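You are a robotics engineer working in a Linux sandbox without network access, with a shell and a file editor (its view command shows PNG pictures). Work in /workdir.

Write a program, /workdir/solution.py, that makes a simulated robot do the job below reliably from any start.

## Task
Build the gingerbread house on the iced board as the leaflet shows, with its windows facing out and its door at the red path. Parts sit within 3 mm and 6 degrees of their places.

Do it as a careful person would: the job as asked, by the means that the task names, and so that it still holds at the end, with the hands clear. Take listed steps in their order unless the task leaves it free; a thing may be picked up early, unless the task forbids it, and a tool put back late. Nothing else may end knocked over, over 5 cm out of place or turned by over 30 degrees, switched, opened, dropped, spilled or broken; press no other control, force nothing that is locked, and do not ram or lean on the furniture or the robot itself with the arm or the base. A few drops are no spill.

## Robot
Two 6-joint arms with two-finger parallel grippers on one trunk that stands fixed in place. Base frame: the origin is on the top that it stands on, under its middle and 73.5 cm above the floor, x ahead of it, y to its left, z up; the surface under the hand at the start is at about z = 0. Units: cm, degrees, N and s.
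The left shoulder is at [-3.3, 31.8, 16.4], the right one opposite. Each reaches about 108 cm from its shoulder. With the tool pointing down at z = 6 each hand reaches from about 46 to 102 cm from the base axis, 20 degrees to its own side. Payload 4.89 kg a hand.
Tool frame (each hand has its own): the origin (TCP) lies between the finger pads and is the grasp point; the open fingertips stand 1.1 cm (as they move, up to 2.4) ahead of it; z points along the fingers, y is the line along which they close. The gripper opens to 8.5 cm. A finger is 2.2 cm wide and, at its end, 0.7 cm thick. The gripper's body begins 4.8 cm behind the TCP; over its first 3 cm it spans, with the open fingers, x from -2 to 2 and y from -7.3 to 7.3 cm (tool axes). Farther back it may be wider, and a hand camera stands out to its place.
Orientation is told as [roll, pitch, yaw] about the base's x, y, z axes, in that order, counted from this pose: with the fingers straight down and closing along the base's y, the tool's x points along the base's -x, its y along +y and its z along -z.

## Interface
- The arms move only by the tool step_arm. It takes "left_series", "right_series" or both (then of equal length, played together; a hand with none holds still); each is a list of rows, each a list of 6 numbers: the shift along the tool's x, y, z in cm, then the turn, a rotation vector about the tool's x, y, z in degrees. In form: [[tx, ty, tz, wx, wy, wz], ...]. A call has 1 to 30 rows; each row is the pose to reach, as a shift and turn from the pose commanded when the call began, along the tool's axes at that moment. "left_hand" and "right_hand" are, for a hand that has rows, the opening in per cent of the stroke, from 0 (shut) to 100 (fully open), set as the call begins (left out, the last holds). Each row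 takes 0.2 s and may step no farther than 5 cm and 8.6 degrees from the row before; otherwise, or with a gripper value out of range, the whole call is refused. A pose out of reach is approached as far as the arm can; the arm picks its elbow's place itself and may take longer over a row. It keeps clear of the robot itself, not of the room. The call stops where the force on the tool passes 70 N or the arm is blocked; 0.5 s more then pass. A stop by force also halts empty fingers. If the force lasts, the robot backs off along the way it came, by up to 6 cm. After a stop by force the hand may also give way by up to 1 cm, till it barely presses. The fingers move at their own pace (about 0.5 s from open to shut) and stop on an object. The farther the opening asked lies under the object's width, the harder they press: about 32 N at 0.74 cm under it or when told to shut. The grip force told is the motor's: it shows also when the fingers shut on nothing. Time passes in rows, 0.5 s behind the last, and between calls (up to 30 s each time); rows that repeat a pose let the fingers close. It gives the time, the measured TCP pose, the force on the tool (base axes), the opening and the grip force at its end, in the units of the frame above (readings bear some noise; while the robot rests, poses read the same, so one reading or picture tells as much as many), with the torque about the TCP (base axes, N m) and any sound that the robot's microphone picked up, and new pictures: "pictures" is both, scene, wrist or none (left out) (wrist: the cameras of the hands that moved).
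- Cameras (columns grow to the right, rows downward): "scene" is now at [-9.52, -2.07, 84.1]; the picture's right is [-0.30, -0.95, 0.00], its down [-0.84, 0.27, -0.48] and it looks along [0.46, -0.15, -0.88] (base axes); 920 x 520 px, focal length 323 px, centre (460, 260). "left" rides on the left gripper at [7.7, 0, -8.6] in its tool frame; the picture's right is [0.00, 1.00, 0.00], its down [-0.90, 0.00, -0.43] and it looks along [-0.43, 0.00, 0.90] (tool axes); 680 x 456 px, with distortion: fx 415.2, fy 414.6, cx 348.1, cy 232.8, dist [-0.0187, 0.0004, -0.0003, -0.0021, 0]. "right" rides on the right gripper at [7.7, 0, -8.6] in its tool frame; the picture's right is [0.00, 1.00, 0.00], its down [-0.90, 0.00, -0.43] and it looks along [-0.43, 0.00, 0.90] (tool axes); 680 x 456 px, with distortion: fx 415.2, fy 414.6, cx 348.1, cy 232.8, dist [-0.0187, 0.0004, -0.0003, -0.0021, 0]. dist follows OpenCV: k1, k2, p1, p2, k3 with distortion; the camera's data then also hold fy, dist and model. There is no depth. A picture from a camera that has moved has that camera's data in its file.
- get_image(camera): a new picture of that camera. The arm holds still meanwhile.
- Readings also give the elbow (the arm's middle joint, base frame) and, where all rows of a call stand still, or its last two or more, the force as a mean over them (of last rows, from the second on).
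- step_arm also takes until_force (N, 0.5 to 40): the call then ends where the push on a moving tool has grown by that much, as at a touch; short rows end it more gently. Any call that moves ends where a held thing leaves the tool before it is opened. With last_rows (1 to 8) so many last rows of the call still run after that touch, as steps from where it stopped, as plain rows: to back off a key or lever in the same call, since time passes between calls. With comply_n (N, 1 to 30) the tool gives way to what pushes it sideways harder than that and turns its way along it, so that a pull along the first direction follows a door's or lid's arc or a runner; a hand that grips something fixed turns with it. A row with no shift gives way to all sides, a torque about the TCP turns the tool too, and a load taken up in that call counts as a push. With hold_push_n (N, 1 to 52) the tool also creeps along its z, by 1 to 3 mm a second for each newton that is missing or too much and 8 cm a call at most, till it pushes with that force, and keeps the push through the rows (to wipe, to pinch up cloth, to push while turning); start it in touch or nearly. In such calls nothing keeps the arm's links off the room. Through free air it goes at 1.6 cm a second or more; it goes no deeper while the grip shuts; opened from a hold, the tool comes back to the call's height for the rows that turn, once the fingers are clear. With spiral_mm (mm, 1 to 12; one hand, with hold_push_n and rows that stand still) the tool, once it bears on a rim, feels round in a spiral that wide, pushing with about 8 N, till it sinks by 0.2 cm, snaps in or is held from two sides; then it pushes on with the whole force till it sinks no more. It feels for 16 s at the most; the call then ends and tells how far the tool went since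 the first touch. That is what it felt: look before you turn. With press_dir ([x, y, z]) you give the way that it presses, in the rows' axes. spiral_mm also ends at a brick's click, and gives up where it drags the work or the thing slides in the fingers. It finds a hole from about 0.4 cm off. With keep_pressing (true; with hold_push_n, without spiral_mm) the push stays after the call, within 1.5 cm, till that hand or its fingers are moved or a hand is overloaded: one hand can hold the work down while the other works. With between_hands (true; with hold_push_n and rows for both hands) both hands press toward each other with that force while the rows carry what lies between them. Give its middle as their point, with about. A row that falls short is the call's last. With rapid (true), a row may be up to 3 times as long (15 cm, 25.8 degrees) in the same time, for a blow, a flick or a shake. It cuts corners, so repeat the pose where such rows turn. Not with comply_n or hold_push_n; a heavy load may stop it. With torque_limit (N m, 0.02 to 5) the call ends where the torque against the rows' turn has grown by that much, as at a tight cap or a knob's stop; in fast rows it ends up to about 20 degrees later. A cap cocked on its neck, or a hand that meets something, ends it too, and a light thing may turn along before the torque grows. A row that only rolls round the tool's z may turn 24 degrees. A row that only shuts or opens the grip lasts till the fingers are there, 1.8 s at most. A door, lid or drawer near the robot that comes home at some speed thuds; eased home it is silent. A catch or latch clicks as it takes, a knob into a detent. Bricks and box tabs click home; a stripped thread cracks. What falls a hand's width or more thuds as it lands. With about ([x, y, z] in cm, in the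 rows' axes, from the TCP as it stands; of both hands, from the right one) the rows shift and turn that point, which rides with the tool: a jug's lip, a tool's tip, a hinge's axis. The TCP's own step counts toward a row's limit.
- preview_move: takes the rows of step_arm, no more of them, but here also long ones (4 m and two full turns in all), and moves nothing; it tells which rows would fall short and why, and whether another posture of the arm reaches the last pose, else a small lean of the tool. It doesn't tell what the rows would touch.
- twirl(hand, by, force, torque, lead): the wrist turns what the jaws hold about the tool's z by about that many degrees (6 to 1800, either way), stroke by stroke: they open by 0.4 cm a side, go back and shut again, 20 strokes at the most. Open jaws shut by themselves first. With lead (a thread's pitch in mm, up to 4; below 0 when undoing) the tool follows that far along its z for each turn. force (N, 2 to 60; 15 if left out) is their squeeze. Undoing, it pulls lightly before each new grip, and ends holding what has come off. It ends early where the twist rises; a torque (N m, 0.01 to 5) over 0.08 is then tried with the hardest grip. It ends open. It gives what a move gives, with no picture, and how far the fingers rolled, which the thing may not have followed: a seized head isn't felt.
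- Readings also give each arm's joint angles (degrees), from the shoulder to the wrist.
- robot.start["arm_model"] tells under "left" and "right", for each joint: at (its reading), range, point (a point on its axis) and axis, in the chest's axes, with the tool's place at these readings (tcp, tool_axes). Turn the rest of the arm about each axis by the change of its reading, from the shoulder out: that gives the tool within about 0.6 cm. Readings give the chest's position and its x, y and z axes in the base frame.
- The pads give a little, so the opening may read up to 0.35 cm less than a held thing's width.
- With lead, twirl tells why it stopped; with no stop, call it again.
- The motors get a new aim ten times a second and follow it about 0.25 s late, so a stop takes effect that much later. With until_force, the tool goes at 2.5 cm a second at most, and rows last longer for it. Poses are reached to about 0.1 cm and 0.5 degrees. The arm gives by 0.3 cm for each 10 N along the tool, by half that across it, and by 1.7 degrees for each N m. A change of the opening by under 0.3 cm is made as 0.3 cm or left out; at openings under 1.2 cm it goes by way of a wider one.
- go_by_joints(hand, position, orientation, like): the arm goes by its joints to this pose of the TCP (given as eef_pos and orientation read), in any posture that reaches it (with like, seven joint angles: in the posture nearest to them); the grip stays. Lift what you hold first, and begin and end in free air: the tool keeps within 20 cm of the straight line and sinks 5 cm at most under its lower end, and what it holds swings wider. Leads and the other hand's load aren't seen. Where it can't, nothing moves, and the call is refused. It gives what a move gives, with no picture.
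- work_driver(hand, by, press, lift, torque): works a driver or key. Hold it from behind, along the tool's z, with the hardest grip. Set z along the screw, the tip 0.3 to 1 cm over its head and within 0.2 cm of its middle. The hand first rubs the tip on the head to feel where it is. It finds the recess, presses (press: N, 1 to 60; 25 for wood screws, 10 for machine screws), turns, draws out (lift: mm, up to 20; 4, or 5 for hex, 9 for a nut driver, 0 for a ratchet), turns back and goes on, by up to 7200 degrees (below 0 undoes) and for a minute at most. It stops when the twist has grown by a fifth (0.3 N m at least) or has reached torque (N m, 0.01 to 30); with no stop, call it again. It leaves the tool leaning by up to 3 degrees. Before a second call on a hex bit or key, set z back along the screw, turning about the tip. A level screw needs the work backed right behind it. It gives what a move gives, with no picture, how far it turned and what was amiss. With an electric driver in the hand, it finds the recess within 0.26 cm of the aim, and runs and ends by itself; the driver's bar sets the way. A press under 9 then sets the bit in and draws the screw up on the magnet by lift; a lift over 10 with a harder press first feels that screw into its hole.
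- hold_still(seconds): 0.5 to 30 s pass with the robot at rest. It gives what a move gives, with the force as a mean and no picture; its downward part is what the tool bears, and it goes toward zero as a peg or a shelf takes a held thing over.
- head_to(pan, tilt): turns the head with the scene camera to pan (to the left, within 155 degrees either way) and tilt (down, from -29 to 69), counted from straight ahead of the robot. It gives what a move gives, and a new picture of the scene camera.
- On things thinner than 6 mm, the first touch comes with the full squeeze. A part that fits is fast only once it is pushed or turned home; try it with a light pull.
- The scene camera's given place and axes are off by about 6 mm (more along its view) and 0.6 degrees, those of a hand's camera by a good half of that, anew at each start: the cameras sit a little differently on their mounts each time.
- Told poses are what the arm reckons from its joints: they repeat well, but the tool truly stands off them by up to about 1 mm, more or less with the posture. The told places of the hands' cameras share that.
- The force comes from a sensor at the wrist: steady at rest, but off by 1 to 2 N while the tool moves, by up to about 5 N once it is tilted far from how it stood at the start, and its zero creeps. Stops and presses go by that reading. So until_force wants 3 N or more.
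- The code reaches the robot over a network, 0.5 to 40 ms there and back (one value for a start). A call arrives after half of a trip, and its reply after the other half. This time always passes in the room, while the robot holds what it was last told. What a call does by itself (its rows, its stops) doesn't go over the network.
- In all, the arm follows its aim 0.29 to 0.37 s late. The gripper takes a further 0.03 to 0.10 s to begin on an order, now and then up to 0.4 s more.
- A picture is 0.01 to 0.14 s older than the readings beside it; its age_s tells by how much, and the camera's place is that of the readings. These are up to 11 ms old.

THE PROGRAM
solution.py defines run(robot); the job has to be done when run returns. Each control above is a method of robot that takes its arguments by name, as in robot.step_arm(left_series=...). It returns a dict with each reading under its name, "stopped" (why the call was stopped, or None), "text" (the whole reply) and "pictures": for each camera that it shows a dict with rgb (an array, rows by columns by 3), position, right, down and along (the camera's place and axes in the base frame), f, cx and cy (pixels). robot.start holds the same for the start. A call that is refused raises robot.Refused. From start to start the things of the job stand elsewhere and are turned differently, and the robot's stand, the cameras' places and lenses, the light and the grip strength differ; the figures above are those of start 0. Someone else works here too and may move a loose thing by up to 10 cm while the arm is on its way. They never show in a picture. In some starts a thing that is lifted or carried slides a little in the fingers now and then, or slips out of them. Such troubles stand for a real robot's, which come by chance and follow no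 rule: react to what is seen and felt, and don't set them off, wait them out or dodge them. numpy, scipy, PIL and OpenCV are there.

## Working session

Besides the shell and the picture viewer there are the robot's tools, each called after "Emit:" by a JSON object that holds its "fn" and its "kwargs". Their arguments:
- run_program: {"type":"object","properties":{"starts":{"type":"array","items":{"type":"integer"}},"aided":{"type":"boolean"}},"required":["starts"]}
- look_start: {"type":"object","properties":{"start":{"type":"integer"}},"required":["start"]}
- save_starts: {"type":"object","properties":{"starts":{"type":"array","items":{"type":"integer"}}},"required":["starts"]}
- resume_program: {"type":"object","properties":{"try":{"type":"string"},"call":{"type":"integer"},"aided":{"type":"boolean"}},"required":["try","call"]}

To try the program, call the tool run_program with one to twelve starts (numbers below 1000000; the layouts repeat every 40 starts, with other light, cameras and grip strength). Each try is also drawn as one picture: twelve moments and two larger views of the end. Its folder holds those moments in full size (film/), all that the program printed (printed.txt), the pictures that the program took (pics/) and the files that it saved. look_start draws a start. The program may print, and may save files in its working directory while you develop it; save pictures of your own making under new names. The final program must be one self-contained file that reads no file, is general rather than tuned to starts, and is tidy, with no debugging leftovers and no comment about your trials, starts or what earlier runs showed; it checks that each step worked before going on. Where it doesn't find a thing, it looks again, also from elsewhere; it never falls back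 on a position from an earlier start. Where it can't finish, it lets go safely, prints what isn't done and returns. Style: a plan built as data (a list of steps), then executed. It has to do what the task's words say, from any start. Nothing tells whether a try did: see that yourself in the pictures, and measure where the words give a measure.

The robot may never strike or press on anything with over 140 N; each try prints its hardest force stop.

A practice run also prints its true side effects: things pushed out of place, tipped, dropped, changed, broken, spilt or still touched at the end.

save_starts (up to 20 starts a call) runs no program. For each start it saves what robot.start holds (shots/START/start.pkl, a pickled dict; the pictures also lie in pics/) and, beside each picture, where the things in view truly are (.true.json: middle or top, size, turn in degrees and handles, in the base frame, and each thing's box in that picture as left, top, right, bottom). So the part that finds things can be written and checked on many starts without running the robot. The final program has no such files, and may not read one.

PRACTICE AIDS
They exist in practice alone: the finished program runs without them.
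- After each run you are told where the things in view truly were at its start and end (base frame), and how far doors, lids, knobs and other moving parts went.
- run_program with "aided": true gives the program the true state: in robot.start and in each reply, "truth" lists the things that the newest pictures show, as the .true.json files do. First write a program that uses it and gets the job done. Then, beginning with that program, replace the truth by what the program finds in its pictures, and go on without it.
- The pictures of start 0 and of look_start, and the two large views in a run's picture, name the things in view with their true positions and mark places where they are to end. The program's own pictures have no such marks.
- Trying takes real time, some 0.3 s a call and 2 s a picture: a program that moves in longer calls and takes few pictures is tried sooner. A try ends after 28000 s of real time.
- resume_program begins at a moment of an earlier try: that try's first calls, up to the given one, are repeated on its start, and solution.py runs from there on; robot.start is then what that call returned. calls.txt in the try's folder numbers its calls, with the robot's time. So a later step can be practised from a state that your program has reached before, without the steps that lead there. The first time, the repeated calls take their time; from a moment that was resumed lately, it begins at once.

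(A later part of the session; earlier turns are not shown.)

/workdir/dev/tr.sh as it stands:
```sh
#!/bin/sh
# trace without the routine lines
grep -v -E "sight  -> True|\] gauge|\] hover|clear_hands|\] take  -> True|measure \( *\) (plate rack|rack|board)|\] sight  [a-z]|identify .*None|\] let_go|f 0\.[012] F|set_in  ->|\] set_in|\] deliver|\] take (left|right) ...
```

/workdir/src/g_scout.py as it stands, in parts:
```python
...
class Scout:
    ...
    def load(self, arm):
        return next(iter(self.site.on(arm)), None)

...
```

```bash
cd /workdir; dev/tr.sh 022_start3 190 | sed -n 98,136p; echo; dev/tr.sh 022_start15 190 | grep -n -A45 "do left roof" | head -70
```

```text
[103 314s] do left roof
[103 314s] choose left roof -> (Move(2.01 left roof <30.43,-34.31,-0.03 h169.0 t0.0> grasp1.64<-0.31,0.00,3.20 h-90.0 t0.0> to roof<34.98,-6.29,8.13 h89.7 t40.0>)) cpu1.5
[107 330s] roof -> (<30.49,-34.13,-0.09 h169.4 t0.1> 0.95) 
[108 333s] roof -> (<30.51,-34.15,-0.12 h169.4 t0.1> 0.93) 
[109 337s] roof -> (<30.50,-34.18,-0.12 h169.5 t0.2> 0.89) 
[112 340s] . left w 1.57 f 0.5 F [0.0, -0.6, 0.5] z 3.1 stopped in row 2 (left hand): the held thing left the tool; the comman 
[114 343s] . left w 1.54 f 2.1 F [-0.3, -0.4, 0.7] z 3.1 
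[116 346s] . left w 1.54 f 3.2 F [-0.4, -0.5, 1.0] z 3.09 
[117 347s] TRUE [ 0.07 0.02 -0.08] yaw 169.0 tilt 0 vs <30.47,-34.17,2.92 h169.5 t0.2>
[118 353s] TRUE [-0.01 0. -0.11] yaw 90.0 tilt 40 vs <35.00,-3.67,11.17 h90.0 t39.8>
[122 366s] TRUE [-0. 0. -0.1] yaw 90.0 tilt 40 vs <35.00,-3.66,11.18 h90.0 t39.8>
[122 366s] fit_held -> ([ 0.04 0.05 -0.16 0.44 -0.07 0.37] 0.82) 
[123 367s] TRUE [-0.1 -0.01 0.05] yaw 90.0 tilt 40 vs <35.09,-3.69,11.20 h89.3 t39.9>
[124 374s] . left w 1.54 f 2.3 F [-1.1, -1.0, -0.5] z 10.75 
[124 374s] TRUE [-0.12 -0.04 0.06] yaw 90.0 tilt 41 vs <35.01,-6.20,8.23 h89.7 t40.2>
[125 375s] . left w 1.54 f 3.0 F [-0.8, -0.4, 0.6] z 10.66 
[125 375s] TRUE [-0.13 0.02 -0.01] yaw 90.0 tilt 40 vs <35.03,-6.30,8.14 h89.8 t40.2>
[125 375s] lower left roof <35.05,-6.29,8.11 h89.6 t40.0> [0.01 0.64 0.77] .. -> 0.02 
[129 381s] roof -> (<35.08,-6.28,8.21 h89.1 t38.3> 0.71) 
[129 381s] NOTED roof <35.08,-6.28,8.21 h89.1 t38.3> left roof (array([-0.17, 0. , -0.17]), 90.0, 40)
[129 381s] do right roof
[129 381s] choose right roof -> (Move(4.25 left roof <3.90,-29.35,-0.02 h-106.2 t0.0> grasp1.64<-0.61,-0.17,3.40 h-150.0 t15.0> to roof<35.00,-13.01,8.11 h-90.4 t40.0>)) 
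[133 399s] roof -> (<3.86,-29.32,-0.13 h-106.1 t0.2> 0.92) 
[134 401s] roof -> (<3.88,-29.35,-0.14 h-106.1 t0.3> 0.92) 
[135 405s] roof -> (<3.88,-29.35,-0.13 h-106.1 t0.4> 0.91) 
[138 408s] . left w 1.6 f 3.3 F [-0.9, -0.3, 0.3] z 3.27 
[139 410s] TRUE [ 0.03 -0.01 -0.15] yaw -106.0 tilt 2 vs <3.82,-29.35,2.86 h-106.0 t0.4>
[140 413s] TRUE [ 0.07 0.01 -0.14] yaw -91.0 tilt 41 vs <34.94,-15.49,11.21 h-90.3 t39.9>
[144 426s] TRUE [ 0.07 0.01 -0.16] yaw -91.0 tilt 41 vs <34.95,-15.48,11.19 h-90.3 t39.9>
[144 426s] fit_held -> ([-0.03 -0.02 -0.06 -0.16 2.42 0.53] 0.86) 
[145 428s] TRUE [-0.01 -0.01 -0.09] yaw -90.0 tilt 39 vs <34.91,-15.64,11.09 h-90.5 t40.1>
[146 434s] . left w 1.6 f 2.7 F [-0.1, -1.2, 0.5] z 11.18 
[146 434s] TRUE [ 0.05 -0.06 -0.05] yaw -90.0 tilt 39 vs <35.00,-13.19,8.21 h-90.1 t39.9>
[147 436s] . left w 1.6 f 3.2 F [0.3, -2.2, 2.8] z 10.97 
[147 436s] TRUE [ 0.03 -0.05 -0.07] yaw -91.0 tilt 40 vs <34.88,-13.08,7.99 h-91.1 t39.7>
[147 436s] lower left roof <34.93,-13.05,8.02 h-90.4 t39.8> [-0.01 -0.64 0.77] .. -> 0.00 
[151 441s] roof -> (<34.91,-13.07,7.92 h-90.4 t41.2> 0.84) 
[151 441s] NOTED roof <34.91,-13.07,7.92 h-90.4 t41.2> right roof (array([-0.01, -0. , 0.15]), -90.0, 40)
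[151 441s] do ridge wafer

137:[143 442s] do left roof
138-[143 442s] choose left roof -> (Move(1.61 right roof <34.28,-38.02,-0.01 h173.1 t0.1> grasp1.64<-0.31,0.00,3.20 h90.0 t0.0> to roof<41.65,-11.58,8.07 h91.2 t40.1>)) cpu1.7
139-[148 462s] roof -> (<34.34,-37.93,-0.04 h173.3 t0.0> 0.90) 
140-[149 465s] roof -> (<34.35,-37.92,-0.03 h173.3 t0.0> 0.89) 
141-[150 469s] roof -> (<34.36,-37.91,-0.03 h173.3 t0.2> 0.87) 
142-[153 472s] . right w 1.65 f 3.1 F [1.5, 0.4, 0.0] z 3.18 
143-[154 474s] TRUE [0.02 0.02 0.02] yaw 173.0 tilt 0 vs <34.32,-37.88,2.92 h173.3 t0.1>
144-[155 481s] TRUE [ 0.02 0.03 -0.06] yaw 96.0 tilt 28 vs <39.93,-1.57,22.49 h95.9 t28.1>
145-[156 484s] TRUE [ 0.06 0.02 -0.03] yaw 91.0 tilt 40 vs <41.57,-9.04,11.15 h91.3 t40.1>
146-[159 493s] TRUE [ 0.05 0.02 -0.03] yaw 91.0 tilt 40 vs <41.56,-9.04,11.15 h91.3 t40.1>
147-[159 493s] fit_held -> ([ 0.06 -0.02 -0.04 -0.43 -0. 0.19] 0.88) 
148-[160 494s] TRUE [-0.01 -0. -0.06] yaw 91.0 tilt 40 vs <41.61,-8.94,11.11 h90.9 t39.9>
149-[161 501s] . right w 1.65 f 3.2 F [1.5, 0.6, 0.8] z 11.01 
150-[161 501s] TRUE [-0.01 0.05 -0.05] yaw 91.0 tilt 40 vs <41.61,-11.47,8.35 h90.9 t39.9>
151-[162 502s] . right w 1.65 f 3.0 F [2.0, -0.7, 2.5] z 10.69 
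152-[162 502s] TRUE [-0.02 0.01 -0.03] yaw 91.0 tilt 40 vs <41.68,-11.54,8.04 h91.5 t40.2>
153-[162 502s] lower right roof <41.66,-11.58,8.10 h91.2 t40.0> [-0.01 0.64 0.77] .. -> -0.02 
154-[166 508s] roof -> (<41.65,-11.54,8.00 h91.1 t40.4> 0.95) 
155-[166 508s] NOTED roof <41.65,-11.54,8.00 h91.1 t40.4> left roof (array([0.07, 0.03, 0.06]), 91.0, 40)
156-[166 508s] do right roof
157-[166 508s] choose right roof -> (Move(2.95 left roof <17.23,-31.09,0.01 h-145.6 t0.0> grasp1.64<-0.40,-0.34,3.40 h-105.0 t15.0> to roof<41.81,-18.30,8.09 h-88.7 t40.0>)) 
158-[170 527s] roof -> (<17.41,-31.13,0.01 h-145.7 t0.1> 0.96) 
159-[171 530s] roof -> (<17.41,-31.13,-0.01 h-145.8 t0.1> 0.93) 
160-[172 534s] roof -> (<17.43,-31.13,0.02 h-145.7 t0.0> 0.88) 
161-[175 537s] . left w 1.59 f 2.1 F [0.7, -1.0, 0.2] z 3.39 
162-[177 540s] . left w 1.47 f 1.7 F [0.7, -1.2, 0.0] z 3.39 stopped in row 2 (left hand): the held thing left the tool; the comman 
163-[179 543s] . left w 1.47 f 2.8 F [0.9, -1.1, 0.1] z 3.39 
164-[181 547s] . left w 1.47 f 4.2 F [0.6, -1.2, 0.1] z 3.39 
165-[182 548s] TRUE [-0.04 0.04 -0. ] yaw -145.0 tilt 0 vs <17.45,-31.08,2.99 h-145.7 t0.0>
166-[183 552s] TRUE [ 0.01 0.03 -0.02] yaw -88.0 tilt 40 vs <41.89,-20.90,11.22 h-88.7 t40.1>
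167-[187 566s] TRUE [ 0.01 0.02 -0.01] yaw -88.0 tilt 40 vs <41.89,-20.90,11.23 h-88.7 t40.1>
168-[187 566s] fit_held -> ([ 0. -0.02 -0.11 -1.88 0.68 -0.45] 0.82) 
169-[188 567s] TRUE [ 0.01 -0.01 0.12] yaw -89.0 tilt 38 vs <41.76,-20.96,11.26 h-88.8 t39.8>
170-[189 573s] . left w 1.47 f 4.4 F [2.5, -1.1, -1.7] z 11.1 
171-[189 573s] TRUE [ 0.05 -0.01 0.08] yaw -88.0 tilt 40 vs <41.81,-18.45,8.33 h-88.7 t39.9>
172-[190 575s] . left w 1.47 f 5.4 F [2.3, -2.1, -2.3] z 10.97 
173-[190 575s] TRUE [ 0.01 -0.01 0.17] yaw -89.0 tilt 40 vs <41.76,-18.39,8.20 h-89.2 t39.9>
174-[190 575s] lower left roof <41.75,-18.37,8.17 h-88.8 t39.9> [ 0.01 -0.64 0.77] .. -> 0.03 
175-[194 581s] roof -> (<41.74,-18.18,8.28 h-90.2 t38.8> 0.83) 
176-[194 581s] NOTED roof <41.74,-18.18,8.28 h-90.2 t38.8> right roof (array([ 0.05, -0.13, -0.24]), -89.0, 40)
177-[194 581s] do ridge wafer
178-[194 581s] choose ridge wafer -> (Move(2.31 right wafer <20.19,-9.39,-0.02 h137.9 t0.0> grasp2.2<0.00,0.00,2.70 h90.0 t0.0> to wafer<41.69,-15.00,11.01 h91.1 t0.2>)) cpu1.0
179-[194 581s] SETBACK in take found no free way for the right arm
180-[194 581s] choose ridge wafer -> (Move(2.72 right wafer <20.19,-9.39,-0.02 h137.9 t0.0> grasp2.2<0.00,1.50,2.70 h90.0 t0.0> to wafer<41.69,-15.00,11.01 h91.1 t0.2>)) 
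181-[194 581s] SETBACK in take found no free way for the right arm
182-[194 581s] choose ridge wafer -> (Move(2.99 right wafer <20.19,-9.39,-0.02 h137.9 t0.0> grasp2.2<0.00,-0.35,2.90 h90.0 t15.0> to wafer<41.69,-15.00,11.01 h91.1 t0.2>)) 
```

```bash
cd /workdir; ls runs/022_start3; cat runs/022_start3/printed.txt | tail -5; for r in runs/0*; do grep -l -i "broken" $r/*.txt 2>/dev/null; done; sed -n 108,150p runs/022_start3/calls.txt | cut -c1-220
```

```text
calls.txt
film
film.png
log.pkl
pics
printed.txt
solution.py
trace.txt
lollipop: the lollipop does not go in.
VERDICT OK
calls 365 clock 947.1 cpu 53
108 332.9 s step_arm
109 336.6 s step_arm
110 337.6 s step_arm
111 338.8 s step_arm
112 340.4 s step_arm
113 341.7 s step_arm
114 342.9 s step_arm
115 344.2 s step_arm
116 345.5 s step_arm
117 347.3 s step_arm
118 353.1 s step_arm
119 355.0 s step_arm
120 360.1 s step_arm
121 364.9 s step_arm
122 366.1 s step_arm
123 367.1 s step_arm
124 373.8 s step_arm
125 375.0 s step_arm
126 376.3 s step_arm
127 378.5 s step_arm
128 379.6 s step_arm
129 380.8 s step_arm
130 386.8 s step_arm
131 391.0 s step_arm
132 392.3 s step_arm
133 398.6 s step_arm
134 401.3 s step_arm
135 404.8 s step_arm
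136 405.7 s step_arm
137 407.0 s step_arm
138 408.0 s step_arm
139 409.7 s step_arm
140 412.8 s step_arm
141 417.8 s step_arm
142 422.4 s step_arm
143 425.3 s step_arm
144 426.4 s step_arm
145 427.8 s step_arm
146 434.5 s step_arm
147 435.7 s step_arm
148 437.0 s step_arm
149 439.2 s step_arm
150 440.3 s step_arm
```

```bash
cd /workdir; python - <<'E'
import pickle
for run,a,b in (('022_start3',110,117),('022_start15',173,182)):
    L=pickle.load(open(f'runs/{run}/log.pkl','rb'))
    for e in L:
        if a<=e['call']<=b:
            s=e['state']; side=e['side']
            print(run,e['call'],e['args'],s['clock'],s[side+'_grip_width'],s[side+'_finger_force'],s[side+'_contact_force'],s[side+'_eef_pos'],s['stopped'])
            if s['stopped']: print(s['text'][:700])
            T=s.get('truth') or []
            T=T['things'] if isinstance(T,dict) else T
            print('    ',[(t['centre'],t['yaw'],t['tilt']) for t in T if 'roof' in t['name']])
E
```

```text
022_start3 110 {'until_force': 4, 'pictures': 'none'} 337.6 3.65 0.0 [-0.4, -0.5, 0.4] [30.79, -34.19, 3.11] None
     [([3.9, -29.3, 1.1], -106.0, 0), ([30.4, -34.1, 1.1], 169.0, 0)]
022_start3 111 {'left_hand': 24.056603773584904, 'pictures': 'none'} 338.8 2.05 0.1 [-0.2, -0.3, 0.5] [30.79, -34.19, 3.11] None
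     [([3.9, -29.3, 1.1], -106.0, 0), ([30.4, -34.1, 1.1], 169.0, 0)]
022_start3 112 {'left_hand': 17.8066037735849, 'pictures': 'none'} 340.4 1.57 0.5 [0.0, -0.6, 0.5] [30.79, -34.19, 3.1] stopped in row 2 (left hand): the held thing left the tool; the commanded pose is now the measured one
clock: 340.4
left_eef_pos: [30.79, -34.19, 3.1]
left_orientation: [-0.1, -0.1, -100.5]
left_contact_force: [0.0, -0.6, 0.5]
left_mean force: [-0.26, -0.53, 0.67]
left_moment: [0.1, -0.02, 0.0]
left_grip_width: 1.57
left_finger_force: 0.5
left_joint angles: [62.3, 51.1, 0.0, 62.7, 113.8, 89.9, -38.2]
left_elbow: [20.71, 12.4, 43.1]
right_eef_pos: [-28.08, -68.74, 40.85]
right_orientation: [0.0, -0.4, -159.8]
right_contact_force: [0.2, -0.7, 0.1]
right_mean force: [0.32, -0.63, 0.23]
right_moment: [0.13, 0.02, 0.01]
right_grip_width: 1.98
right_finger_force: 0.0
right_joint angles: [-159.9, -10.2, 0.0, 90.3, 80.4, 90.0, -0.1]
right_elbow: [13.3, -40.08, 58.19]
left joints allow a turn about th
     [([3.9, -29.3, 1.1], -106.0, 0), ([30.4, -34.1, 1.1], 169.0, 0)]
022_start3 113 {'left_hand': 24.056603773584904, 'pictures': 'none'} 341.7 2.05 0.1 [-0.4, -0.5, 0.6] [30.79, -34.19, 3.1] None
     [([3.9, -29.3, 1.1], -106.0, 0), ([30.4, -34.1, 1.1], 169.0, 0)]
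022_start3 114 {'left_hand': 17.21698113207547, 'pictures': 'none'} 342.9 1.54 2.1 [-0.3, -0.4, 0.7] [30.79, -34.19, 3.1] None
     [([3.9, -29.3, 1.1], -106.0, 0), ([30.4, -34.1, 1.1], 169.0, 0)]
022_start3 115 {'left_hand': 24.056603773584904, 'pictures': 'none'} 344.2 1.98 0.0 [-0.3, -0.5, 0.6] [30.79, -34.19, 3.09] None
     [([3.9, -29.3, 1.1], -106.0, 0), ([30.4, -34.1, 1.1], 169.0, 0)]
022_start3 116 {'left_hand': 16.50943396226415, 'pictures': 'none'} 345.5 1.54 3.2 [-0.4, -0.5, 1.0] [30.78, -34.19, 3.09] None
     [([3.9, -29.3, 1.1], -106.0, 0), ([30.4, -34.1, 1.1], 169.0, 0)]
022_start3 117 {'pictures': 'none'} 347.3 1.54 3.0 [-0.3, -0.5, -0.3] [30.78, -34.19, 6.13] None
     [([3.9, -29.3, 1.1], -106.0, 0), ([30.5, -34.1, 4.1], 169.0, 0)]
022_start15 173 {'until_force': 4, 'pictures': 'none'} 534.6 3.69 0.1 [0.7, -0.8, 0.3] [17.65, -30.66, 3.39] None
     [([17.4, -31.1, 1.1], -146.0, 0), ([41.7, -10.8, 8.9], 91.0, 40)]
022_start15 174 {'left_hand': 24.056603773584904, 'pictures': 'none'} 536.0 2.07 0.0 [0.7, -1.0, 0.2] [17.65, -30.67, 3.39] None
     [([17.4, -31.1, 1.1], -146.0, 0), ([41.7, -10.8, 8.9], 91.0, 40)]
022_start15 175 {'left_hand': 17.8066037735849, 'pictures': 'none'} 537.3 1.59 2.1 [0.7, -1.0, 0.2] [17.65, -30.67, 3.39] None
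     [([17.5, -31.1, 1.1], -146.0, 0), ([41.7, -10.8, 8.9], 91.0, 40)]
022_start15 176 {'left_hand': 24.056603773584904, 'pictures': 'none'} 538.7 2.07 0.0 [0.6, -1.1, 0.1] [17.65, -30.67, 3.39] None
     [([17.5, -31.1, 1.1], -146.0, 0), ([41.7, -10.8, 8.9], 91.0, 40)]
022_start15 177 {'left_hand': 17.21698113207547, 'pictures': 'none'} 540.5 1.47 1.7 [0.7, -1.2, 0.0] [17.65, -30.67, 3.39] stopped in row 2 (left hand): the held thing left the tool; the commanded pose is now the measured one
clock: 540.5
left_eef_pos: [17.65, -30.67, 3.39]
left_orientation: [-0.2, -15.0, -70.9]
left_contact_force: [0.7, -1.2, 0.0]
left_mean force: [0.75, -0.98, 0.15]
left_moment: [0.18, 0.08, 0.01]
left_grip_width: 1.47
left_finger_force: 1.7
left_joint angles: [70.3, 38.7, 0.0, 91.8, 145.5, 89.7, -0.6]
left_elbow: [14.31, 16.81, 49.6]
right_eef_pos: [-28.23, -68.66, 41.04]
right_orientation: [0.1, -0.2, -160.0]
right_contact_force: [1.3, 0.5, -1.0]
right_mean force: [1.43, 0.48, -0.76]
right_moment: [-0.09, 0.21, -0.01]
right_grip_width: 3.09
right_finger_force: 0.0
right_joint angles: [-160.2, -10.1, 0.0, 89.9, 80.0, 89.9, -0.2]
right_elbow: [13.19, -40.11, 58.2]
left joints allow a turn about
     [([17.5, -31.1, 1.1], -145.0, 0), ([41.7, -10.8, 8.9], 91.0, 40)]
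022_start15 178 {'left_hand': 24.056603773584904, 'pictures': 'none'} 541.9 2.07 0.0 [0.7, -1.1, 0.1] [17.65, -30.67, 3.39] None
     [([17.5, -31.1, 1.1], -145.0, 0), ([41.7, -10.8, 8.9], 91.0, 40)]
022_start15 179 {'left_hand': 16.50943396226415, 'pictures': 'none'} 543.2 1.47 2.8 [0.9, -1.1, 0.1] [17.65, -30.67, 3.39] None
     [([17.5, -31.1, 1.1], -145.0, 0), ([41.7, -10.8, 8.9], 91.0, 40)]
022_start15 180 {'left_hand': 24.056603773584904, 'pictures': 'none'} 544.5 2.07 0.2 [1.0, -1.2, 0.1] [17.65, -30.67, 3.39] None
     [([17.5, -31.1, 1.1], -145.0, 0), ([41.7, -10.8, 8.9], 91.0, 40)]
022_start15 181 {'left_hand': 15.566037735849052, 'pictures': 'none'} 546.8 1.47 4.2 [0.6, -1.2, 0.1] [17.65, -30.67, 3.39] None
     [([17.5, -31.1, 1.1], -145.0, 0), ([41.7, -10.8, 8.9], 91.0, 40)]
022_start15 182 {'pictures': 'none'} 548.5 1.47 4.6 [1.3, -1.0, -1.0] [17.61, -30.64, 6.36] None
     [([17.5, -31.1, 4.1], -145.0, 0), ([41.7, -10.8, 8.9], 91.0, 40)]
```

```bash
cd /workdir; grep -h "held thing left" runs/*/trace.txt | cut -c1-120 | head -30; grep -c "held thing left" runs/*/trace.txt | grep -v ":0"; grep -n -i -E "squeez|dent|break|broke" dev/*.md dev/*.txt 2>/dev/null | head
```

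```text
      [117 380s]   . right w 1.35 f 0.4 F [1.2, -0.9, 1.4] z 15.63 stopped in row 9 (right hand): the held thing left th
    [56 180s]   . right w 0.2 f 0.1 F [0.6, 0.0, -0.5] z 10.65 stopped in row 5 (right hand): the held thing left the to
      [142 443s]   . right w 0.95 f 0.0 F [-1.8, -1.2, 0.0] z 33.15 stopped in row 25 (right hand): the held thing left 
      [63 214s]   . right w 0.19 f 0.1 F [-0.6, 0.5, 0.2] z 19.54 stopped in row 6 (right hand): the held thing left the
    [159 480s]   . right w 1.03 f 0.0 F [0.3, -0.9, -1.2] z 5.37 stopped in row 5 (right hand): the held thing left the 
      [192 568s]   . right w 0.95 f 0.4 F [-1.0, 0.4, 2.8] z 12.39 stopped in row 6 (right hand): the held thing left th
        [181 498s]   . right w 1.48 f 0.1 F [0.4, -0.1, 0.0] z 15.36 stopped in row 9 (right hand): the held thing left 
    [177 540s]   . left w 1.47 f 1.7 F [0.7, -1.2, 0.0] z 3.39 stopped in row 2 (left hand): the held thing left the too
    [112 340s]   . left w 1.57 f 0.5 F [0.0, -0.6, 0.5] z 3.1 stopped in row 2 (left hand): the held thing left the tool
        [152 453s]   . right w 1.56 f 2.1 F [-0.3, 0.0, 1.1] z 14.03 stopped in row 18 (right hand): the held thing left
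    [164 482s]   . right w 1.56 f 1.1 F [-0.7, -0.2, 0.2] z 3.33 stopped in row 2 (right hand): the held thing left the 
runs/013_start15/trace.txt:1
runs/014_start0/trace.txt:1
runs/014_start13/trace.txt:1
runs/014_start3/trace.txt:1
runs/014_start6/trace.txt:1
runs/014_start8/trace.txt:1
runs/022_start0/trace.txt:1
runs/022_start15/trace.txt:1
runs/022_start3/trace.txt:1
runs/022_start8/trace.txt:2
```

```bash
cd /workdir; ls runs; ls /tmp/src_old; grep -n -E "Grip\(" /tmp/src_old/*.py; for r in runs/0*; do echo -n "$r: "; grep -h -E "^KNOBS|^KNOB_GRIP|Grip\(1\.[56]" $r/solution.py | head -2 | tr '\n' ' '; echo; done | awk -F: '{print $1, $2}' | sort -k2 | uniq -f1
```

```text
003_start2
004_start0
005_start0
006_start1
006_start10
006_start15
006_start19
006_start26
007_start14
007_start21
007_start22
007_start25
007_start27
007_start6
008_start14
008_start19
009_start0
009_start11
009_start16
009_start31
009_start7
009_start9
010_start0
010_start14
010_start22
011_start0
012_start0
012_start1
012_start10
012_start11
012_start15
012_start3
012_start6
012_start8
013_start0
013_start1
013_start10
013_start11
013_start15
013_start3
013_start6
013_start8
014_start0
014_start1
014_start10
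014_start13
014_start17
014_start20
014_start23
014_start3
014_start4
014_start5
014_start6
014_start8
015_start23
016_start23
017_start6
018_start11
019_start31
020_start1
020_start3
021_start1
022_start0
022_start13
022_start15
022_start3
022_start6
022_start8
a_geometry.py
b_kit.py
c_vision.py
d_motion.py
e_plan.py
f_site.py
g_scout.py
h_builder.py
runs/003_start2  
runs/019_start31  KNOBS = Grip(1.64, (0.13, 0.18, 0.24, 0.32), flat=False) grep: runs/003_start2/solution.py: No such file or directory
```

```bash
cd /workdir; python - <<'E'
import pickle,glob,os
for run in sorted(glob.glob('runs/0*')):
    if not os.path.exists(run+'/log.pkl'): continue
    try: L=pickle.load(open(run+'/log.pkl','rb'))
    except Exception as e: continue
    out=[]
    for e in L:
        try:
            side=e['side']; s=e['state']; a=e['args']
        except Exception: break
        if side and side+'_hand' in a and 1.0<a[side+'_hand']*.0848<1.62 and 2.5<s[side+'_eef_pos'][2]<4 :
            out.append(f"{a[side+'_hand']*.0848:.2f}:{s[side+'_grip_width']:.2f}/{s[side+'_finger_force']}{'!' if s['stopped'] else ''}")
    if out: print(run[5:],' '.join(out))
E
```

```text
011_start0 1.06:1.56/15.0 1.06:1.56/14.8
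012_start10 1.06:1.55/16.0 1.06:1.55/16.5 1.60:2.23/20.8
012_start3 1.06:1.57/19.1 1.06:1.54/16.5
013_start0 1.06:1.56/18.1 1.06:1.56/14.2 1.06:1.52/14.8 1.06:1.52/17.0
013_start10 1.06:1.55/17.0 1.06:1.55/17.4
013_start11 1.06:1.52/15.2 1.06:1.56/15.1 1.60:2.09/14.1
013_start15 1.06:1.53/18.9
013_start8 1.06:1.56/15.2 1.06:1.56/14.7 1.06:1.56/14.9 1.06:1.56/13.9 1.06:1.56/14.1 1.06:1.56/14.6 1.06:1.56/14.2
014_start1 1.06:1.56/13.0 1.06:1.52/13.6 1.60:2.08/11.5
014_start10 1.06:1.55/15.7 1.06:1.55/14.9 1.06:1.51/15.9 1.60:2.23/20.6 1.60:2.05/14.0
014_start13 1.06:1.56/17.3 1.06:1.53/15.9
014_start17 1.06:1.51/19.2 1.06:1.51/17.5 1.06:1.51/18.2 1.06:1.51/18.1 1.06:1.51/16.6
014_start20 1.06:1.52/13.4 1.06:1.56/13.4
014_start4 1.06:1.56/13.6 1.06:1.56/11.0 1.06:1.56/10.6
014_start5 1.06:1.57/12.4 1.06:1.57/11.8
014_start6 1.06:1.52/24.5 1.06:1.52/21.0 1.06:1.52/24.0 1.06:1.52/21.5
014_start8 1.06:1.56/14.7 1.06:1.56/15.4
021_start1 1.51:1.64/3.2 1.51:1.64/3.0
022_start0 1.51:1.64/3.3 1.51:1.60/2.6 1.46:1.60/3.0 1.51:1.64/3.4
022_start13 1.51:1.63/3.8 1.51:1.60/3.0
022_start15 1.51:1.65/3.1 1.51:1.59/2.1 1.46:1.47/1.7! 1.40:1.47/2.8 1.32:1.47/4.2
022_start3 1.51:1.57/0.5! 1.46:1.54/2.1 1.40:1.54/3.2 1.51:1.60/3.3
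022_start6 1.51:1.63/3.6 1.51:1.61/3.0 1.50:1.89/21.2
022_start8 1.51:1.63/3.3 1.51:1.60/3.1 1.51:1.56/1.1! 1.46:1.53/2.8 1.40:1.53/2.6 1.32:1.53/5.1
```

```bash
cd /workdir; printf 'def run(robot):\n    pass\n' > solution.py
```

```text
(no output)
```

Emit:
{"fn": "resume_program", "kwargs": {"try": "022_start3", "call": 112}}

```text
start 3: the program ran to its end; ended at 340 s after 0 calls; force stops 0; side effects: house roof1 broken; house roof1 is still touched; picture: runs/023_start3/film.png
truly, at the start (base frame, cm): iced stone board middle [35.0, -9.7, 1.1], turned -91.0 degrees; gingerbread wall middle [23.5, 11.5, 3.4], turned -90.0 degrees; gingerbread wall middle [29.5, 11.5, 3.4], turned -90.0 degrees; door gable middle [35.5, 11.5, 5.9], turned -90.0 degrees; window gable middle [41.5, 11.5, 6.6], turned -90.0 degrees; gingerbread roof middle [3.9, -29.3, 1.1], turned -106.0 degrees; gingerbread roof middle [30.4, -34.1, 1.1], turned 169.0 degrees; pink ridge wafer middle [16.6, -15.3, 0.8], turned -88.0 degrees; red chimney middle [13.6, -8.9, 1.5], turned 167.0 degrees; biscuit tree middle [43.5, -35.5, 3.7], turned -90.0 degrees; biscuit tree middle [43.5, -28.7, 3.7], turned -90.0 degrees; orange lollipop middle [56.3, -39.7, 1.2], turned 155.0 degrees; gingerbread leaflet middle [57.4, -11.5, 13.3], turned -91.0 degrees; black round brush middle [38.0, 31.0, 6.9], turned -90.0 degrees
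truly, at the end (base frame, cm): iced stone board middle [35.0, -9.7, 1.1], turned -91.0 degrees; gingerbread wall middle [35.0, -6.1, 4.4], turned 179.0 degrees; gingerbread wall middle [35.0, -13.3, 4.4], turned -1.0 degrees; door gable middle [30.9, -9.6, 6.9], turned -90.0 degrees; window gable middle [39.0, -9.7, 7.6], turned 90.0 degrees; gingerbread roof middle [3.9, -29.3, 1.1], turned -106.0 degrees; gingerbread roof middle [30.4, -34.1, 1.1], turned 169.0 degrees; pink ridge wafer middle [16.6, -15.3, 0.8], turned -88.0 degrees; red chimney middle [13.6, -8.9, 1.5], turned 167.0 degrees; biscuit tree middle [43.5, -28.7, 3.7], turned -90.0 degrees; orange lollipop middle [56.3, -39.7, 1.2], turned 155.0 degrees; gingerbread leaflet middle [57.4, -11.5, 13.3], turned -91.0 degrees
```

Emit:
{"fn": "resume_program", "kwargs": {"try": "022_start3", "call": 111}}

```text
start 3: the program ran to its end; ended at 339 s after 0 calls; force stops 0; side effects: none; picture: runs/024_start3/film.png
truly, at the start (base frame, cm): iced stone board middle [35.0, -9.7, 1.1], turned -91.0 degrees; gingerbread wall middle [23.5, 11.5, 3.4], turned -90.0 degrees; gingerbread wall middle [29.5, 11.5, 3.4], turned -90.0 degrees; door gable middle [35.5, 11.5, 5.9], turned -90.0 degrees; window gable middle [41.5, 11.5, 6.6], turned -90.0 degrees; gingerbread roof middle [3.9, -29.3, 1.1], turned -106.0 degrees; gingerbread roof middle [30.4, -34.1, 1.1], turned 169.0 degrees; pink ridge wafer middle [16.6, -15.3, 0.8], turned -88.0 degrees; red chimney middle [13.6, -8.9, 1.5], turned 167.0 degrees; biscuit tree middle [43.5, -35.5, 3.7], turned -90.0 degrees; biscuit tree middle [43.5, -28.7, 3.7], turned -90.0 degrees; orange lollipop middle [56.3, -39.7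, 1.2], turned 155.0 degrees; gingerbread leaflet middle [57.4, -11.5, 13.3], turned -91.0 degrees; black round brush middle [38.0, 31.0, 6.9], turned -90.0 degrees
truly, at the end (base frame, cm): iced stone board middle [35.0, -9.7, 1.1], turned -91.0 degrees; gingerbread wall middle [35.0, -6.1, 4.4], turned 179.0 degrees; gingerbread wall middle [35.0, -13.3, 4.4], turned -1.0 degrees; door gable middle [30.9, -9.6, 6.9], turned -90.0 degrees; window gable middle [39.0, -9.7, 7.6], turned 90.0 degrees; gingerbread roof middle [3.9, -29.3, 1.1], turned -106.0 degrees; gingerbread roof middle [30.4, -34.1, 1.1], turned 169.0 degrees; pink ridge wafer middle [16.6, -15.3, 0.8], turned -88.0 degrees; red chimney middle [13.6, -8.9, 1.5], turned 167.0 degrees; biscuit tree middle [43.5, -28.7, 3.7], turned -90.0 degrees; orange lollipop middle [56.3, -39.7, 1.2], turned 155.0 degrees; gingerbread leaflet middle [57.4, -11.5, 13.3], turned -91.0 degrees
```

```bash
cd /workdir; for r in 015_start23 016_start23 017_start6 018_start11 019_start31 020_start1 020_start3; do echo "== $r"; tail -22 runs/$r/solution.py | grep -v "^$" | cut -c1-170 | tail -14; cat runs/$r/printed.txt | head -8 | cut -c1-200; done 2>&1 | head -130
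```

```text
== 015_start23
def run(robot):
    def g(w):
        r=robot.step_arm(right_series=[[0]*6]*2,right_hand=100*w/8.48)
        return f"{w}:{r['right_grip_width']}/{r['right_finger_force']}"
    for w in (0.6,0.55,0.5,0.45,0.4,0.35,0.3,0.25):
        print(g(1.3),g(w),robot.hold_still(seconds=1)['right_finger_force'])
1.3:1.28/0.0 0.6:0.6/1.1 0.3
1.3:1.32/0.1 0.55:0.64/0.1 0.3
1.3:1.32/0.0 0.5:0.6/4.2 4.6
1.3:1.28/0.1 0.45:0.56/7.3 7.3
1.3:1.28/0.1 0.4:0.56/6.6 6.4
1.3:1.28/0.0 0.35:0.4/34.3 34.8
1.3:1.28/0.1 0.3:0.4/12.0 12.5
1.3:1.28/0.1 0.25:0.4/35.0 34.9
== 016_start23
def run(robot):
    def g(w):
        r=robot.step_arm(right_series=[[0]*6]*2,right_hand=100*w/8.48)
        return f"{r['right_grip_width']}/{r['right_finger_force']}"
    for w in (0.52,0.48,0.44,0.40):
        for pre in (1.3,2.6):
            out=[]
            for k in range(8):
                g(pre); out.append(g(w))
            print(w,pre,*out)
0.52 1.3 0.6/1.1 0.6/5.4 0.6/0.0 0.6/5.7 0.6/0.6 0.6/5.8 0.6/0.1 0.6/0.0
0.52 2.6 0.6/5.4 0.6/0.4 0.6/0.0 0.6/5.6 0.6/0.6 0.6/0.0 0.56/5.6 0.6/0.1
0.48 1.3 0.56/6.0 0.56/6.3 0.56/6.7 0.56/6.9 0.56/6.8 0.56/6.7 0.56/6.8 0.56/6.4
0.48 2.6 0.6/6.9 0.6/6.9 0.6/6.6 0.56/6.8 0.6/6.8 0.6/7.4 0.56/6.3 0.6/7.6
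0.44 1.3 0.6/6.0 0.56/6.7 0.56/6.3 0.56/7.0 0.56/6.3 0.56/7.1 0.6/6.3 0.6/6.3
0.44 2.6 0.6/7.4 0.6/6.3 0.6/6.6 0.56/7.2 0.6/6.8 0.6/6.6 0.6/6.8 0.6/6.7
0.4 1.3 0.6/7.0 0.6/6.7 0.56/6.8 0.56/6.4 0.56/6.6 0.56/6.5 0.56/6.6 0.56/6.6
0.4 2.6 0.56/6.6 0.56/7.2 0.6/7.5 0.6/6.3 0.6/6.2 0.6/6.7 0.6/6.8 0.56/6.6
== 017_start6
import pickle
def run(robot):
    out=[]
    def g(w,p='none'):
        r=robot.step_arm(right_series=[[0]*6]*2,right_hand=100*w/8.48,pictures=p)
        if p!='none': out.append((w,r))
        return f"{w}:{r['right_grip_width']}/{r['right_finger_force']}"
    g(2.3,'wrist')
    for w in (1.62,1.55,1.5,1.45,1.4,1.3,1.2,1.06):
        print(g(w,'wrist'),g(2.3),g(w),g(2.3,'wrist'))
    pickle.dump(out,open('exp.pkl','wb'))
1.62:1.63/1.2 2.3:2.32/0.1 1.62:1.68/0.0 2.3:2.37/0.1
1.55:1.63/2.7 2.3:2.32/0.0 1.55:1.63/3.3 2.3:2.28/0.0
1.5:1.61/4.7 2.3:2.28/0.2 1.5:1.61/4.3 2.3:2.28/0.0
1.45:1.61/5.6 2.3:2.32/0.0 1.45:1.61/5.2 2.3:2.37/0.0
1.4:1.61/7.2 2.3:2.32/0.0 1.4:1.56/9.7 2.3:2.28/0.1
1.3:1.56/10.8 2.3:2.28/0.0 1.3:1.56/11.4 2.3:2.28/0.0
1.2:1.56/15.1 2.3:2.37/0.1 1.2:1.56/17.4 2.3:2.37/0.1
1.06:1.52/24.4 2.3:2.28/0.0 1.06:1.47/21.4 2.3:2.37/0.0
== 018_start11
    def __init__(s,link,side): s.link,s.side,s.linkage=link,side,Linkage(side)
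def run(robot):
    L=Link(robot); a=A(L,'right')
    def show(tag):
        T=L.state.get('truth'); T=T['things'] if isinstance(T,dict) else T or []
        print(tag,L.state['right_eef_pos'],L.state['right_orientation'],'w',a.width,'f',L.state['right_finger_force'],L.state['right_contact_force'],[(t['centre'],t['yaw'
    show('start')
    a.follow([shift(z=.15)@a.tool]*2,look=True); show('up')
    for w in (1.95,2.25,2.55,3.6):
        a.grip(w,look=True); show(w)
    for k in range(2):
        a.grip(1.9,look=True); show('shut')
        a.grip(2.25,look=True); show('open')
        a.grip(2.6,look=True); show('open')
start [27.73, -7.77, 6.56] [-0.3, -58.1, 3.9] w 2.09 f 14.7 [0.9, -2.1, 3.9] [([29.6, -7.7, 4.1], 114.0, 1)]
up [27.73, -7.76, 6.58] [-0.4, -57.9, 4.1] w 2.09 f 14.6 [1.2, -1.5, -1.1] [([29.6, -7.7, 4.1], 114.0, 1)]
1.95 [27.73, -7.77, 6.57] [-0.4, -57.9, 4.1] w 2.13 f 7.3 [1.2, -1.3, -1.7] [([29.6, -7.7, 4.1], 114.0, 0)]
2.25 [27.73, -7.77, 6.57] [-0.4, -57.9, 4.1] w 2.36 f 0.1 [1.3, -1.6, -1.7] [([29.6, -7.7, 4.1], 114.0, 0)]
2.55 [27.73, -7.77, 6.57] [-0.4, -57.9, 4.1] w 2.7 f 0.1 [1.3, -1.7, -2.0] [([29.6, -7.7, 4.1], 114.0, 0)]
3.6 [27.73, -7.77, 6.57] [-0.4, -57.9, 4.1] w 3.57 f 0.0 [1.0, -2.0, -1.4] [([29.6, -7.7, 4.1], 114.0, 0)]
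shut [27.73, -7.77, 6.57] [-0.4, -57.9, 4.1] w 2.13 f 5.0 [0.9, -1.6, -1.4] [([29.6, -7.7, 4.1], 114.0, 0)]
open [27.73, -7.77, 6.57] [-0.4, -57.9, 4.1] w 2.13 f 5.4 [1.4, -2.2, -1.3] [([29.6, -7.7, 4.1], 114.0, 0)]
== 019_start31
                q=arm.linkage.joints(T)
                if np.isnan(q).any() or (q<JOINT_LIMITS[0]+2).any() or (q>JOINT_LIMITS[1]).any(): continue
                def terms(q):
                    tools,upper,fore,wrist=arm.linkage.balls(q); hand=carried(tools,hand_balls(4.2)); al=np.hstack([upper[:,5:],fore,wrist])
                    return np.array([ball_gap(hand,MAST),ball_gap(al,MAST),ball_gap(hand,body[:7]),ball_gap(al,body[:7]),ball_gap(np.hstack([al,hand]),body[7:]),ball_gap(
                t=terms(q)[0]
                if not -2.5<t.min()<4.5: continue
                Q=np.linspace(arm.joints,q[0],12)[1:]; tt=terms(Q)
                if tt[:-1].min()<min(t.min(),4.5)-.01: continue
                rows=[to_row(inverse(arm.tool)@x).tolist() for x in arm.linkage.chain(Q)[0]]
                try: r=robot.preview_move(**{arm.side+'_series':rows})
                except robot.Refused as e: r={'text':'REFUSED '+str(e)}
                out.append((arm.side,centre,t,q[0],r['text'])); n+=1
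    pickle.dump(out,open('prev.pkl','wb'))
the right arm was stopped on its way
== 020_start1
        t = min(c, key=lambda t: np.linalg.norm(t['centre'] - m)); d = np.linalg.norm(t['centre'] - m); dt = abs(t['tilt'] - 40 * (st.kind is ROOFS))
        dy = abs((t['yaw'] - heading(seat) + st.kind.shape.period / 2) % st.kind.shape.period - st.kind.shape.period / 2) * (st.kind is not LOLLIPOPS)
        if d > .3 or dt > 6 or dy > 6: bad.append(f'{st.name} off {d:.2f} tilt {dt} yaw {dy:.0f}')
    print('VERDICT', bad or 'OK'); note('VERDICT', str(bad or 'OK'))
_init = Scout.__init__
def init(self, robot): B[:] = [self]; _init(self, robot)
Scout.__init__ = init
_run = run
def run(robot):
    try: _run(robot); verdict(B[0])
    except Exception as e: print(traceback.format_exc()[-700:] if not isinstance(e, Setback) else '')
    finally:
        print('calls', CALLS[0], 'clock', B[0].link.state['clock'], 'cpu', round(time.process_time()))
        open('trace.txt', 'w').write('\n'.join(TXT)); pickle.dump(LOG, open('log.pkl', 'wb'))
y", line 612, in identify
    for mark, place in search(picture, shape, rests, region, others):
                       ~~~~~~^^^^^^^^^^^^^^^^^^^^^^^^^^^^^^^^^^^^^^^
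  File "solution.py", line 492, in search
    tries = [best_near(shift(*(spot - apply(place, shape.spot))[:2]) @ place, 0.3 + size / 9, 400)
             ~~~~~~~~~^^^^^^^^^^^^^^^^^^^^^^^^^^^^^^^^^^^^^^^^^^^^^^^^^^^^^^^^^^^^^^^^^^^^^^^^^^^^
  File "solution.py", line 487, in best_near
    marks = agreement(picture, *template(picture, shape, place, others, count), shifts)
== 020_start3
        t = min(c, key=lambda t: np.linalg.norm(t['centre'] - m)); d = np.linalg.norm(t['centre'] - m); dt = abs(t['tilt'] - 40 * (st.kind is ROOFS))
        dy = abs((t['yaw'] - heading(seat) + st.kind.shape.period / 2) % st.kind.shape.period - st.kind.shape.period / 2) * (st.kind is not LOLLIPOPS)
        if d > .3 or dt > 6 or dy > 6: bad.append(f'{st.name} off {d:.2f} tilt {dt} yaw {dy:.0f}')
    print('VERDICT', bad or 'OK'); note('VERDICT', str(bad or 'OK'))
_init = Scout.__init__
def init(self, robot): B[:] = [self]; _init(self, robot)
Scout.__init__ = init
_run = run
def run(robot):
    try: _run(robot); verdict(B[0])
    except Exception as e: print(traceback.format_exc()[-700:] if not isinstance(e, Setback) else '')
    finally:
        print('calls', CALLS[0], 'clock', B[0].link.state['clock'], 'cpu', round(time.process_time()))
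```

```bash
cd /workdir; cat > solution.py <<'E'
def run(robot):
    def g(w):
        r=robot.step_arm(left_series=[[0]*6]*2,left_hand=100*w/8.48)
        return f"{w}:{r['left_grip_width']}/{r['left_finger_force']}{'!' if r['stopped'] else ''}"
    print(g(1.06), g(2.3), g(1.55), g(2.3))
E
```

```text
(no output)
```

Emit:
{"fn": "resume_program", "kwargs": {"try": "022_start3", "call": 111}}

```text
start 3: the program ran to its end; ended at 344 s after 4 calls; force stops 0; side effects: none; picture: runs/025_start3/film.png
truly, at the start (base frame, cm): iced stone board middle [35.0, -9.7, 1.1], turned -91.0 degrees; gingerbread wall middle [23.5, 11.5, 3.4], turned -90.0 degrees; gingerbread wall middle [29.5, 11.5, 3.4], turned -90.0 degrees; door gable middle [35.5, 11.5, 5.9], turned -90.0 degrees; window gable middle [41.5, 11.5, 6.6], turned -90.0 degrees; gingerbread roof middle [3.9, -29.3, 1.1], turned -106.0 degrees; gingerbread roof middle [30.4, -34.1, 1.1], turned 169.0 degrees; pink ridge wafer middle [16.6, -15.3, 0.8], turned -88.0 degrees; red chimney middle [13.6, -8.9, 1.5], turned 167.0 degrees; biscuit tree middle [43.5, -35.5, 3.7], turned -90.0 degrees; biscuit tree middle [43.5, -28.7, 3.7], turned -90.0 degrees; orange lollipop middle [56.3, -39.7, 1.2], turned 155.0 degrees; gingerbread leaflet middle [57.4, -11.5, 13.3], turned -91.0 degrees; black round brush middle [38.0, 31.0, 6.9], turned -90.0 degrees
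truly, at the end (base frame, cm): iced stone board middle [35.0, -9.7, 1.1], turned -91.0 degrees; gingerbread wall middle [35.0, -6.1, 4.4], turned 179.0 degrees; gingerbread wall middle [35.0, -13.3, 4.4], turned -1.0 degrees; door gable middle [30.9, -9.6, 6.9], turned -90.0 degrees; window gable middle [39.0, -9.7, 7.6], turned 90.0 degrees; gingerbread roof middle [3.9, -29.3, 1.1], turned -106.0 degrees; gingerbread roof middle [30.5, -34.1, 1.1], turned 169.0 degrees; pink ridge wafer middle [16.6, -15.3, 0.8], turned -88.0 degrees; red chimney middle [13.6, -8.9, 1.5], turned 167.0 degrees; orange lollipop middle [56.3, -39.7, 1.2], turned 155.0 degrees; gingerbread leaflet middle [57.4, -11.5, 13.3], turned -91.0 degrees
1.06:1.57/18.3 2.3:2.37/0.1 1.55:1.63/2.1 2.3:2.3/0.1
```

```bash
cd /workdir; cat > solution.py <<'E'
def run(robot):
    def g(w):
        r=robot.step_arm(left_series=[[0]*6]*2,left_hand=100*w/8.48)
        return f"{w}:{r['left_grip_width']}/{r['left_finger_force']}{'!' if r['stopped'] else ''}"
    for k in range(12):
        print(g(1.51), end=' '); g(2.04)
E
```

```text
(no output)
```

Emit:
{"fn": "resume_program", "kwargs": {"try": "022_start3", "call": 111}}

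```text
start 3: the program ran to its end; ended at 368 s after 24 calls; force stops 0; side effects: house roof1 broken; picture: runs/026_start3/film.png
truly, at the start (base frame, cm): iced stone board middle [35.0, -9.7, 1.1], turned -91.0 degrees; gingerbread wall middle [23.5, 11.5, 3.4], turned -90.0 degrees; gingerbread wall middle [29.5, 11.5, 3.4], turned -90.0 degrees; door gable middle [35.5, 11.5, 5.9], turned -90.0 degrees; window gable middle [41.5, 11.5, 6.6], turned -90.0 degrees; gingerbread roof middle [3.9, -29.3, 1.1], turned -106.0 degrees; gingerbread roof middle [30.4, -34.1, 1.1], turned 169.0 degrees; pink ridge wafer middle [16.6, -15.3, 0.8], turned -88.0 degrees; red chimney middle [13.6, -8.9, 1.5], turned 167.0 degrees; biscuit tree middle [43.5, -35.5, 3.7], turned -90.0 degrees; biscuit tree middle [43.5, -28.7, 3.7], turned -90.0 degrees; orange lollipop middle [56.3, -39.7, 1.2], turned 155.0 degrees; gingerbread leaflet middle [57.4, -11.5, 13.3], turned -91.0 degrees; black round brush middle [38.0, 31.0, 6.9], turned -90.0 degrees
truly, at the end (base frame, cm): iced stone board middle [35.0, -9.7, 1.1], turned -91.0 degrees; gingerbread wall middle [35.0, -6.1, 4.4], turned 179.0 degrees; gingerbread wall middle [35.0, -13.3, 4.4], turned -1.0 degrees; door gable middle [30.9, -9.6, 6.9], turned -90.0 degrees; window gable middle [39.0, -9.7, 7.6], turned 90.0 degrees; gingerbread roof middle [3.9, -29.3, 1.1], turned -106.0 degrees; gingerbread roof middle [30.4, -34.1, 1.1], turned 169.0 degrees; pink ridge wafer middle [16.6, -15.3, 0.8], turned -88.0 degrees; red chimney middle [13.6, -8.9, 1.5], turned 167.0 degrees; orange lollipop middle [56.3, -39.7, 1.2], turned 155.0 degrees; gingerbread leaflet middle [57.4,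 -11.5, 13.3], turned -91.0 degrees
1.51:1.57/0.1! 1.51:1.57/0.5 1.51:1.57/1.0 1.51:1.57/0.0 1.51:1.57/1.2 1.51:1.57/0.6 1.51:1.57/0.5 1.51:1.57/0.2 1.51:1.57/1.9 1.51:1.57/1.1 1.51:1.57/0.9 1.51:1.57/0.3
```

```bash
cd /workdir; cat dev/gr.py | head -30; python - <<'E'
import pickle,glob,os,collections
D=collections.defaultdict(list)
for run in sorted(glob.glob('runs/02[12]*')):
    L=pickle.load(open(run+'/log.pkl','rb'))
    prev=None
    for e in L:
        side=e['side']; s=e['state']; a=e['args']
        if side and side+'_hand' in a and e['stack'] and e['stack'][-1]=='take' and (s[side+'_finger_force']>0.4 or s['stopped']):
            w=a[side+'_hand']*.0848
            k='plate' if w<1 else 'knob' if w<1.6 and s[side+'_grip_width']<1.7 else 'other'
            D[k,run[5:]].append(f"{side[0]}{w:.2f}:{s[side+'_grip_width']:.2f}/{s[side+'_finger_force']}{'!' if s['stopped'] else ''}")
for k in sorted(D): print(k,' '.join(D[k]))
E
```

```text
exec(open('/workdir/dev/lib.py').read())
for run in sys.argv[1:]:
    R=Run(run); out=[]
    for c,e in R.L.items():
        side=e['side']
        if side and e['stack'][-1:]==['take'] and side+'_hand' in e['args'] and e['args'].get('pictures')=='none':
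            s=e['state']; ask=e['args'][side+'_hand']*STROKE/100
            if s[side+'_finger_force']>0.5 or ask<1.2: out.append(f"{side[0]}{ask:.2f}:{s[side+'_grip_width']}/{s[side+'_finger_force']:.0f}")
    print(run[4:],' '.join(out))
('knob', '021_start1') l1.51:1.64/3.2 l1.51:1.64/3.0
('knob', '022_start0') l1.51:1.64/3.3 r1.51:1.60/2.6 r1.46:1.60/3.0 r1.51:1.64/3.4
('knob', '022_start13') l1.51:1.63/3.8 l1.51:1.60/3.0
('knob', '022_start15') r1.51:1.65/3.1 l1.51:1.59/2.1 l1.46:1.47/1.7! l1.40:1.47/2.8 l1.32:1.47/4.2
('knob', '022_start3') l1.51:1.57/0.5! l1.46:1.54/2.1 l1.40:1.54/3.2 l1.51:1.60/3.3
('knob', '022_start6') r1.51:1.63/3.6 r1.51:1.61/3.0
('knob', '022_start8') r1.51:1.63/3.3 r1.51:1.60/3.1 r1.51:1.56/1.1! r1.46:1.53/2.8 r1.40:1.53/2.6 r1.32:1.53/5.1
('other', '021_start1') r2.12:2.20/1.2 l1.76:1.96/4.1 r1.75:2.12/7.6
('other', '022_start0') r2.12:2.16/2.0 r1.76:1.92/4.2 r1.75:2.24/17.0 r1.75:2.12/8.7
('other', '022_start13') r2.12:2.21/1.6 r1.76:1.90/5.1
('other', '022_start3') r2.12:2.21/1.9 r1.76:1.92/4.5 r1.75:2.24/16.3 r1.75:2.08/12.7 r1.75:2.08/10.2
('other', '022_start6') r2.12:2.21/1.0 r2.10:2.16/3.3 l1.76:1.91/6.6 r1.75:2.07/12.7 r1.75:1.91/6.1 r1.50:1.89/21.2
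('other', '022_start8') l2.10:2.18/2.4 r1.76:1.97/4.1 r1.75:2.28/15.9 r1.75:2.07/8.9
('plate', '021_start1') l0.46:0.56/6.0 r0.46:0.56/4.6 r0.46:0.56/5.0 r0.46:0.60/4.4 r0.46:0.60/4.9 r0.46:0.60/5.6
('plate', '022_start0') l0.46:0.60/6.7 r0.46:0.48/29.1 r0.46:0.60/5.2 r0.46:0.60/6.1 r0.46:0.60/4.5 r0.46:0.60/5.9
('plate', '022_start13') r0.46:0.48/31.7 r0.46:0.61/6.3 r0.46:0.61/5.8 r0.46:0.54/6.3 r0.46:0.61/5.3 r0.46:0.61/6.8 r0.46:0.61/6.7 r0.46:0.61/6.7 l0.46:0.61/3.5 l0.46:0.61/6.9 l0.46:0.61/6.7 r0.46:0.51/33.1 l0.46:0.51/32.9 r0.46:0.51/3.9
('plate', '022_start15') l0.46:0.48/31.8 r0.46:0.60/5.4 r0.46:0.57/5.9 r0.46:0.57/6.1
('plate', '022_start3') r0.46:0.58/5.0 r0.46:0.58/6.7 r0.46:0.58/6.1 r0.46:0.58/6.1 r0.46:0.61/5.3 r0.46:0.61/6.6
('plate', '022_start6') r0.46:0.55/7.9 r0.46:0.55/7.4 r0.46:0.55/7.6 r0.46:0.60/7.7 r0.46:0.60/9.0 r0.46:0.60/8.1 r0.46:0.39/41.3
('plate', '022_start8') l0.46:0.61/3.3 r0.46:0.44/29.4 r0.46:0.61/5.5 r0.46:0.61/5.7 r0.46:0.61/4.4 r0.46:0.61/6.1 r0.46:0.61/5.1
```

```bash
cd /workdir; cat > solution.py <<'E'
import numpy as np, time
def run(robot):
    rng=np.random.default_rng(1)
    def g(w,row=[0]*6):
        r=robot.step_arm(left_series=[row]*2,left_hand=100*w/8.48)
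        return f"{r['left_grip_width']}/{r['left_finger_force']:.0f}{'!' if r['stopped'] else ''}"
    g(2.6,[0,0,-0.2,0,0,0]); y=0; a=0
    for ask in (1.25,1.32,1.39,1.45):
        out=[]
        for k in range(24):
            ny=rng.uniform(-.15,.15); na=np.clip(a+rng.uniform(-8,8),-20,20)
            g(2.6,[0,ny-y,0,0,0,na-a]); y,a=ny,na
            if k%2: g(2.04)
            out.append(g(ask)); g(2.6)
        print(ask,*out)
E
```

```text
(no output)
```

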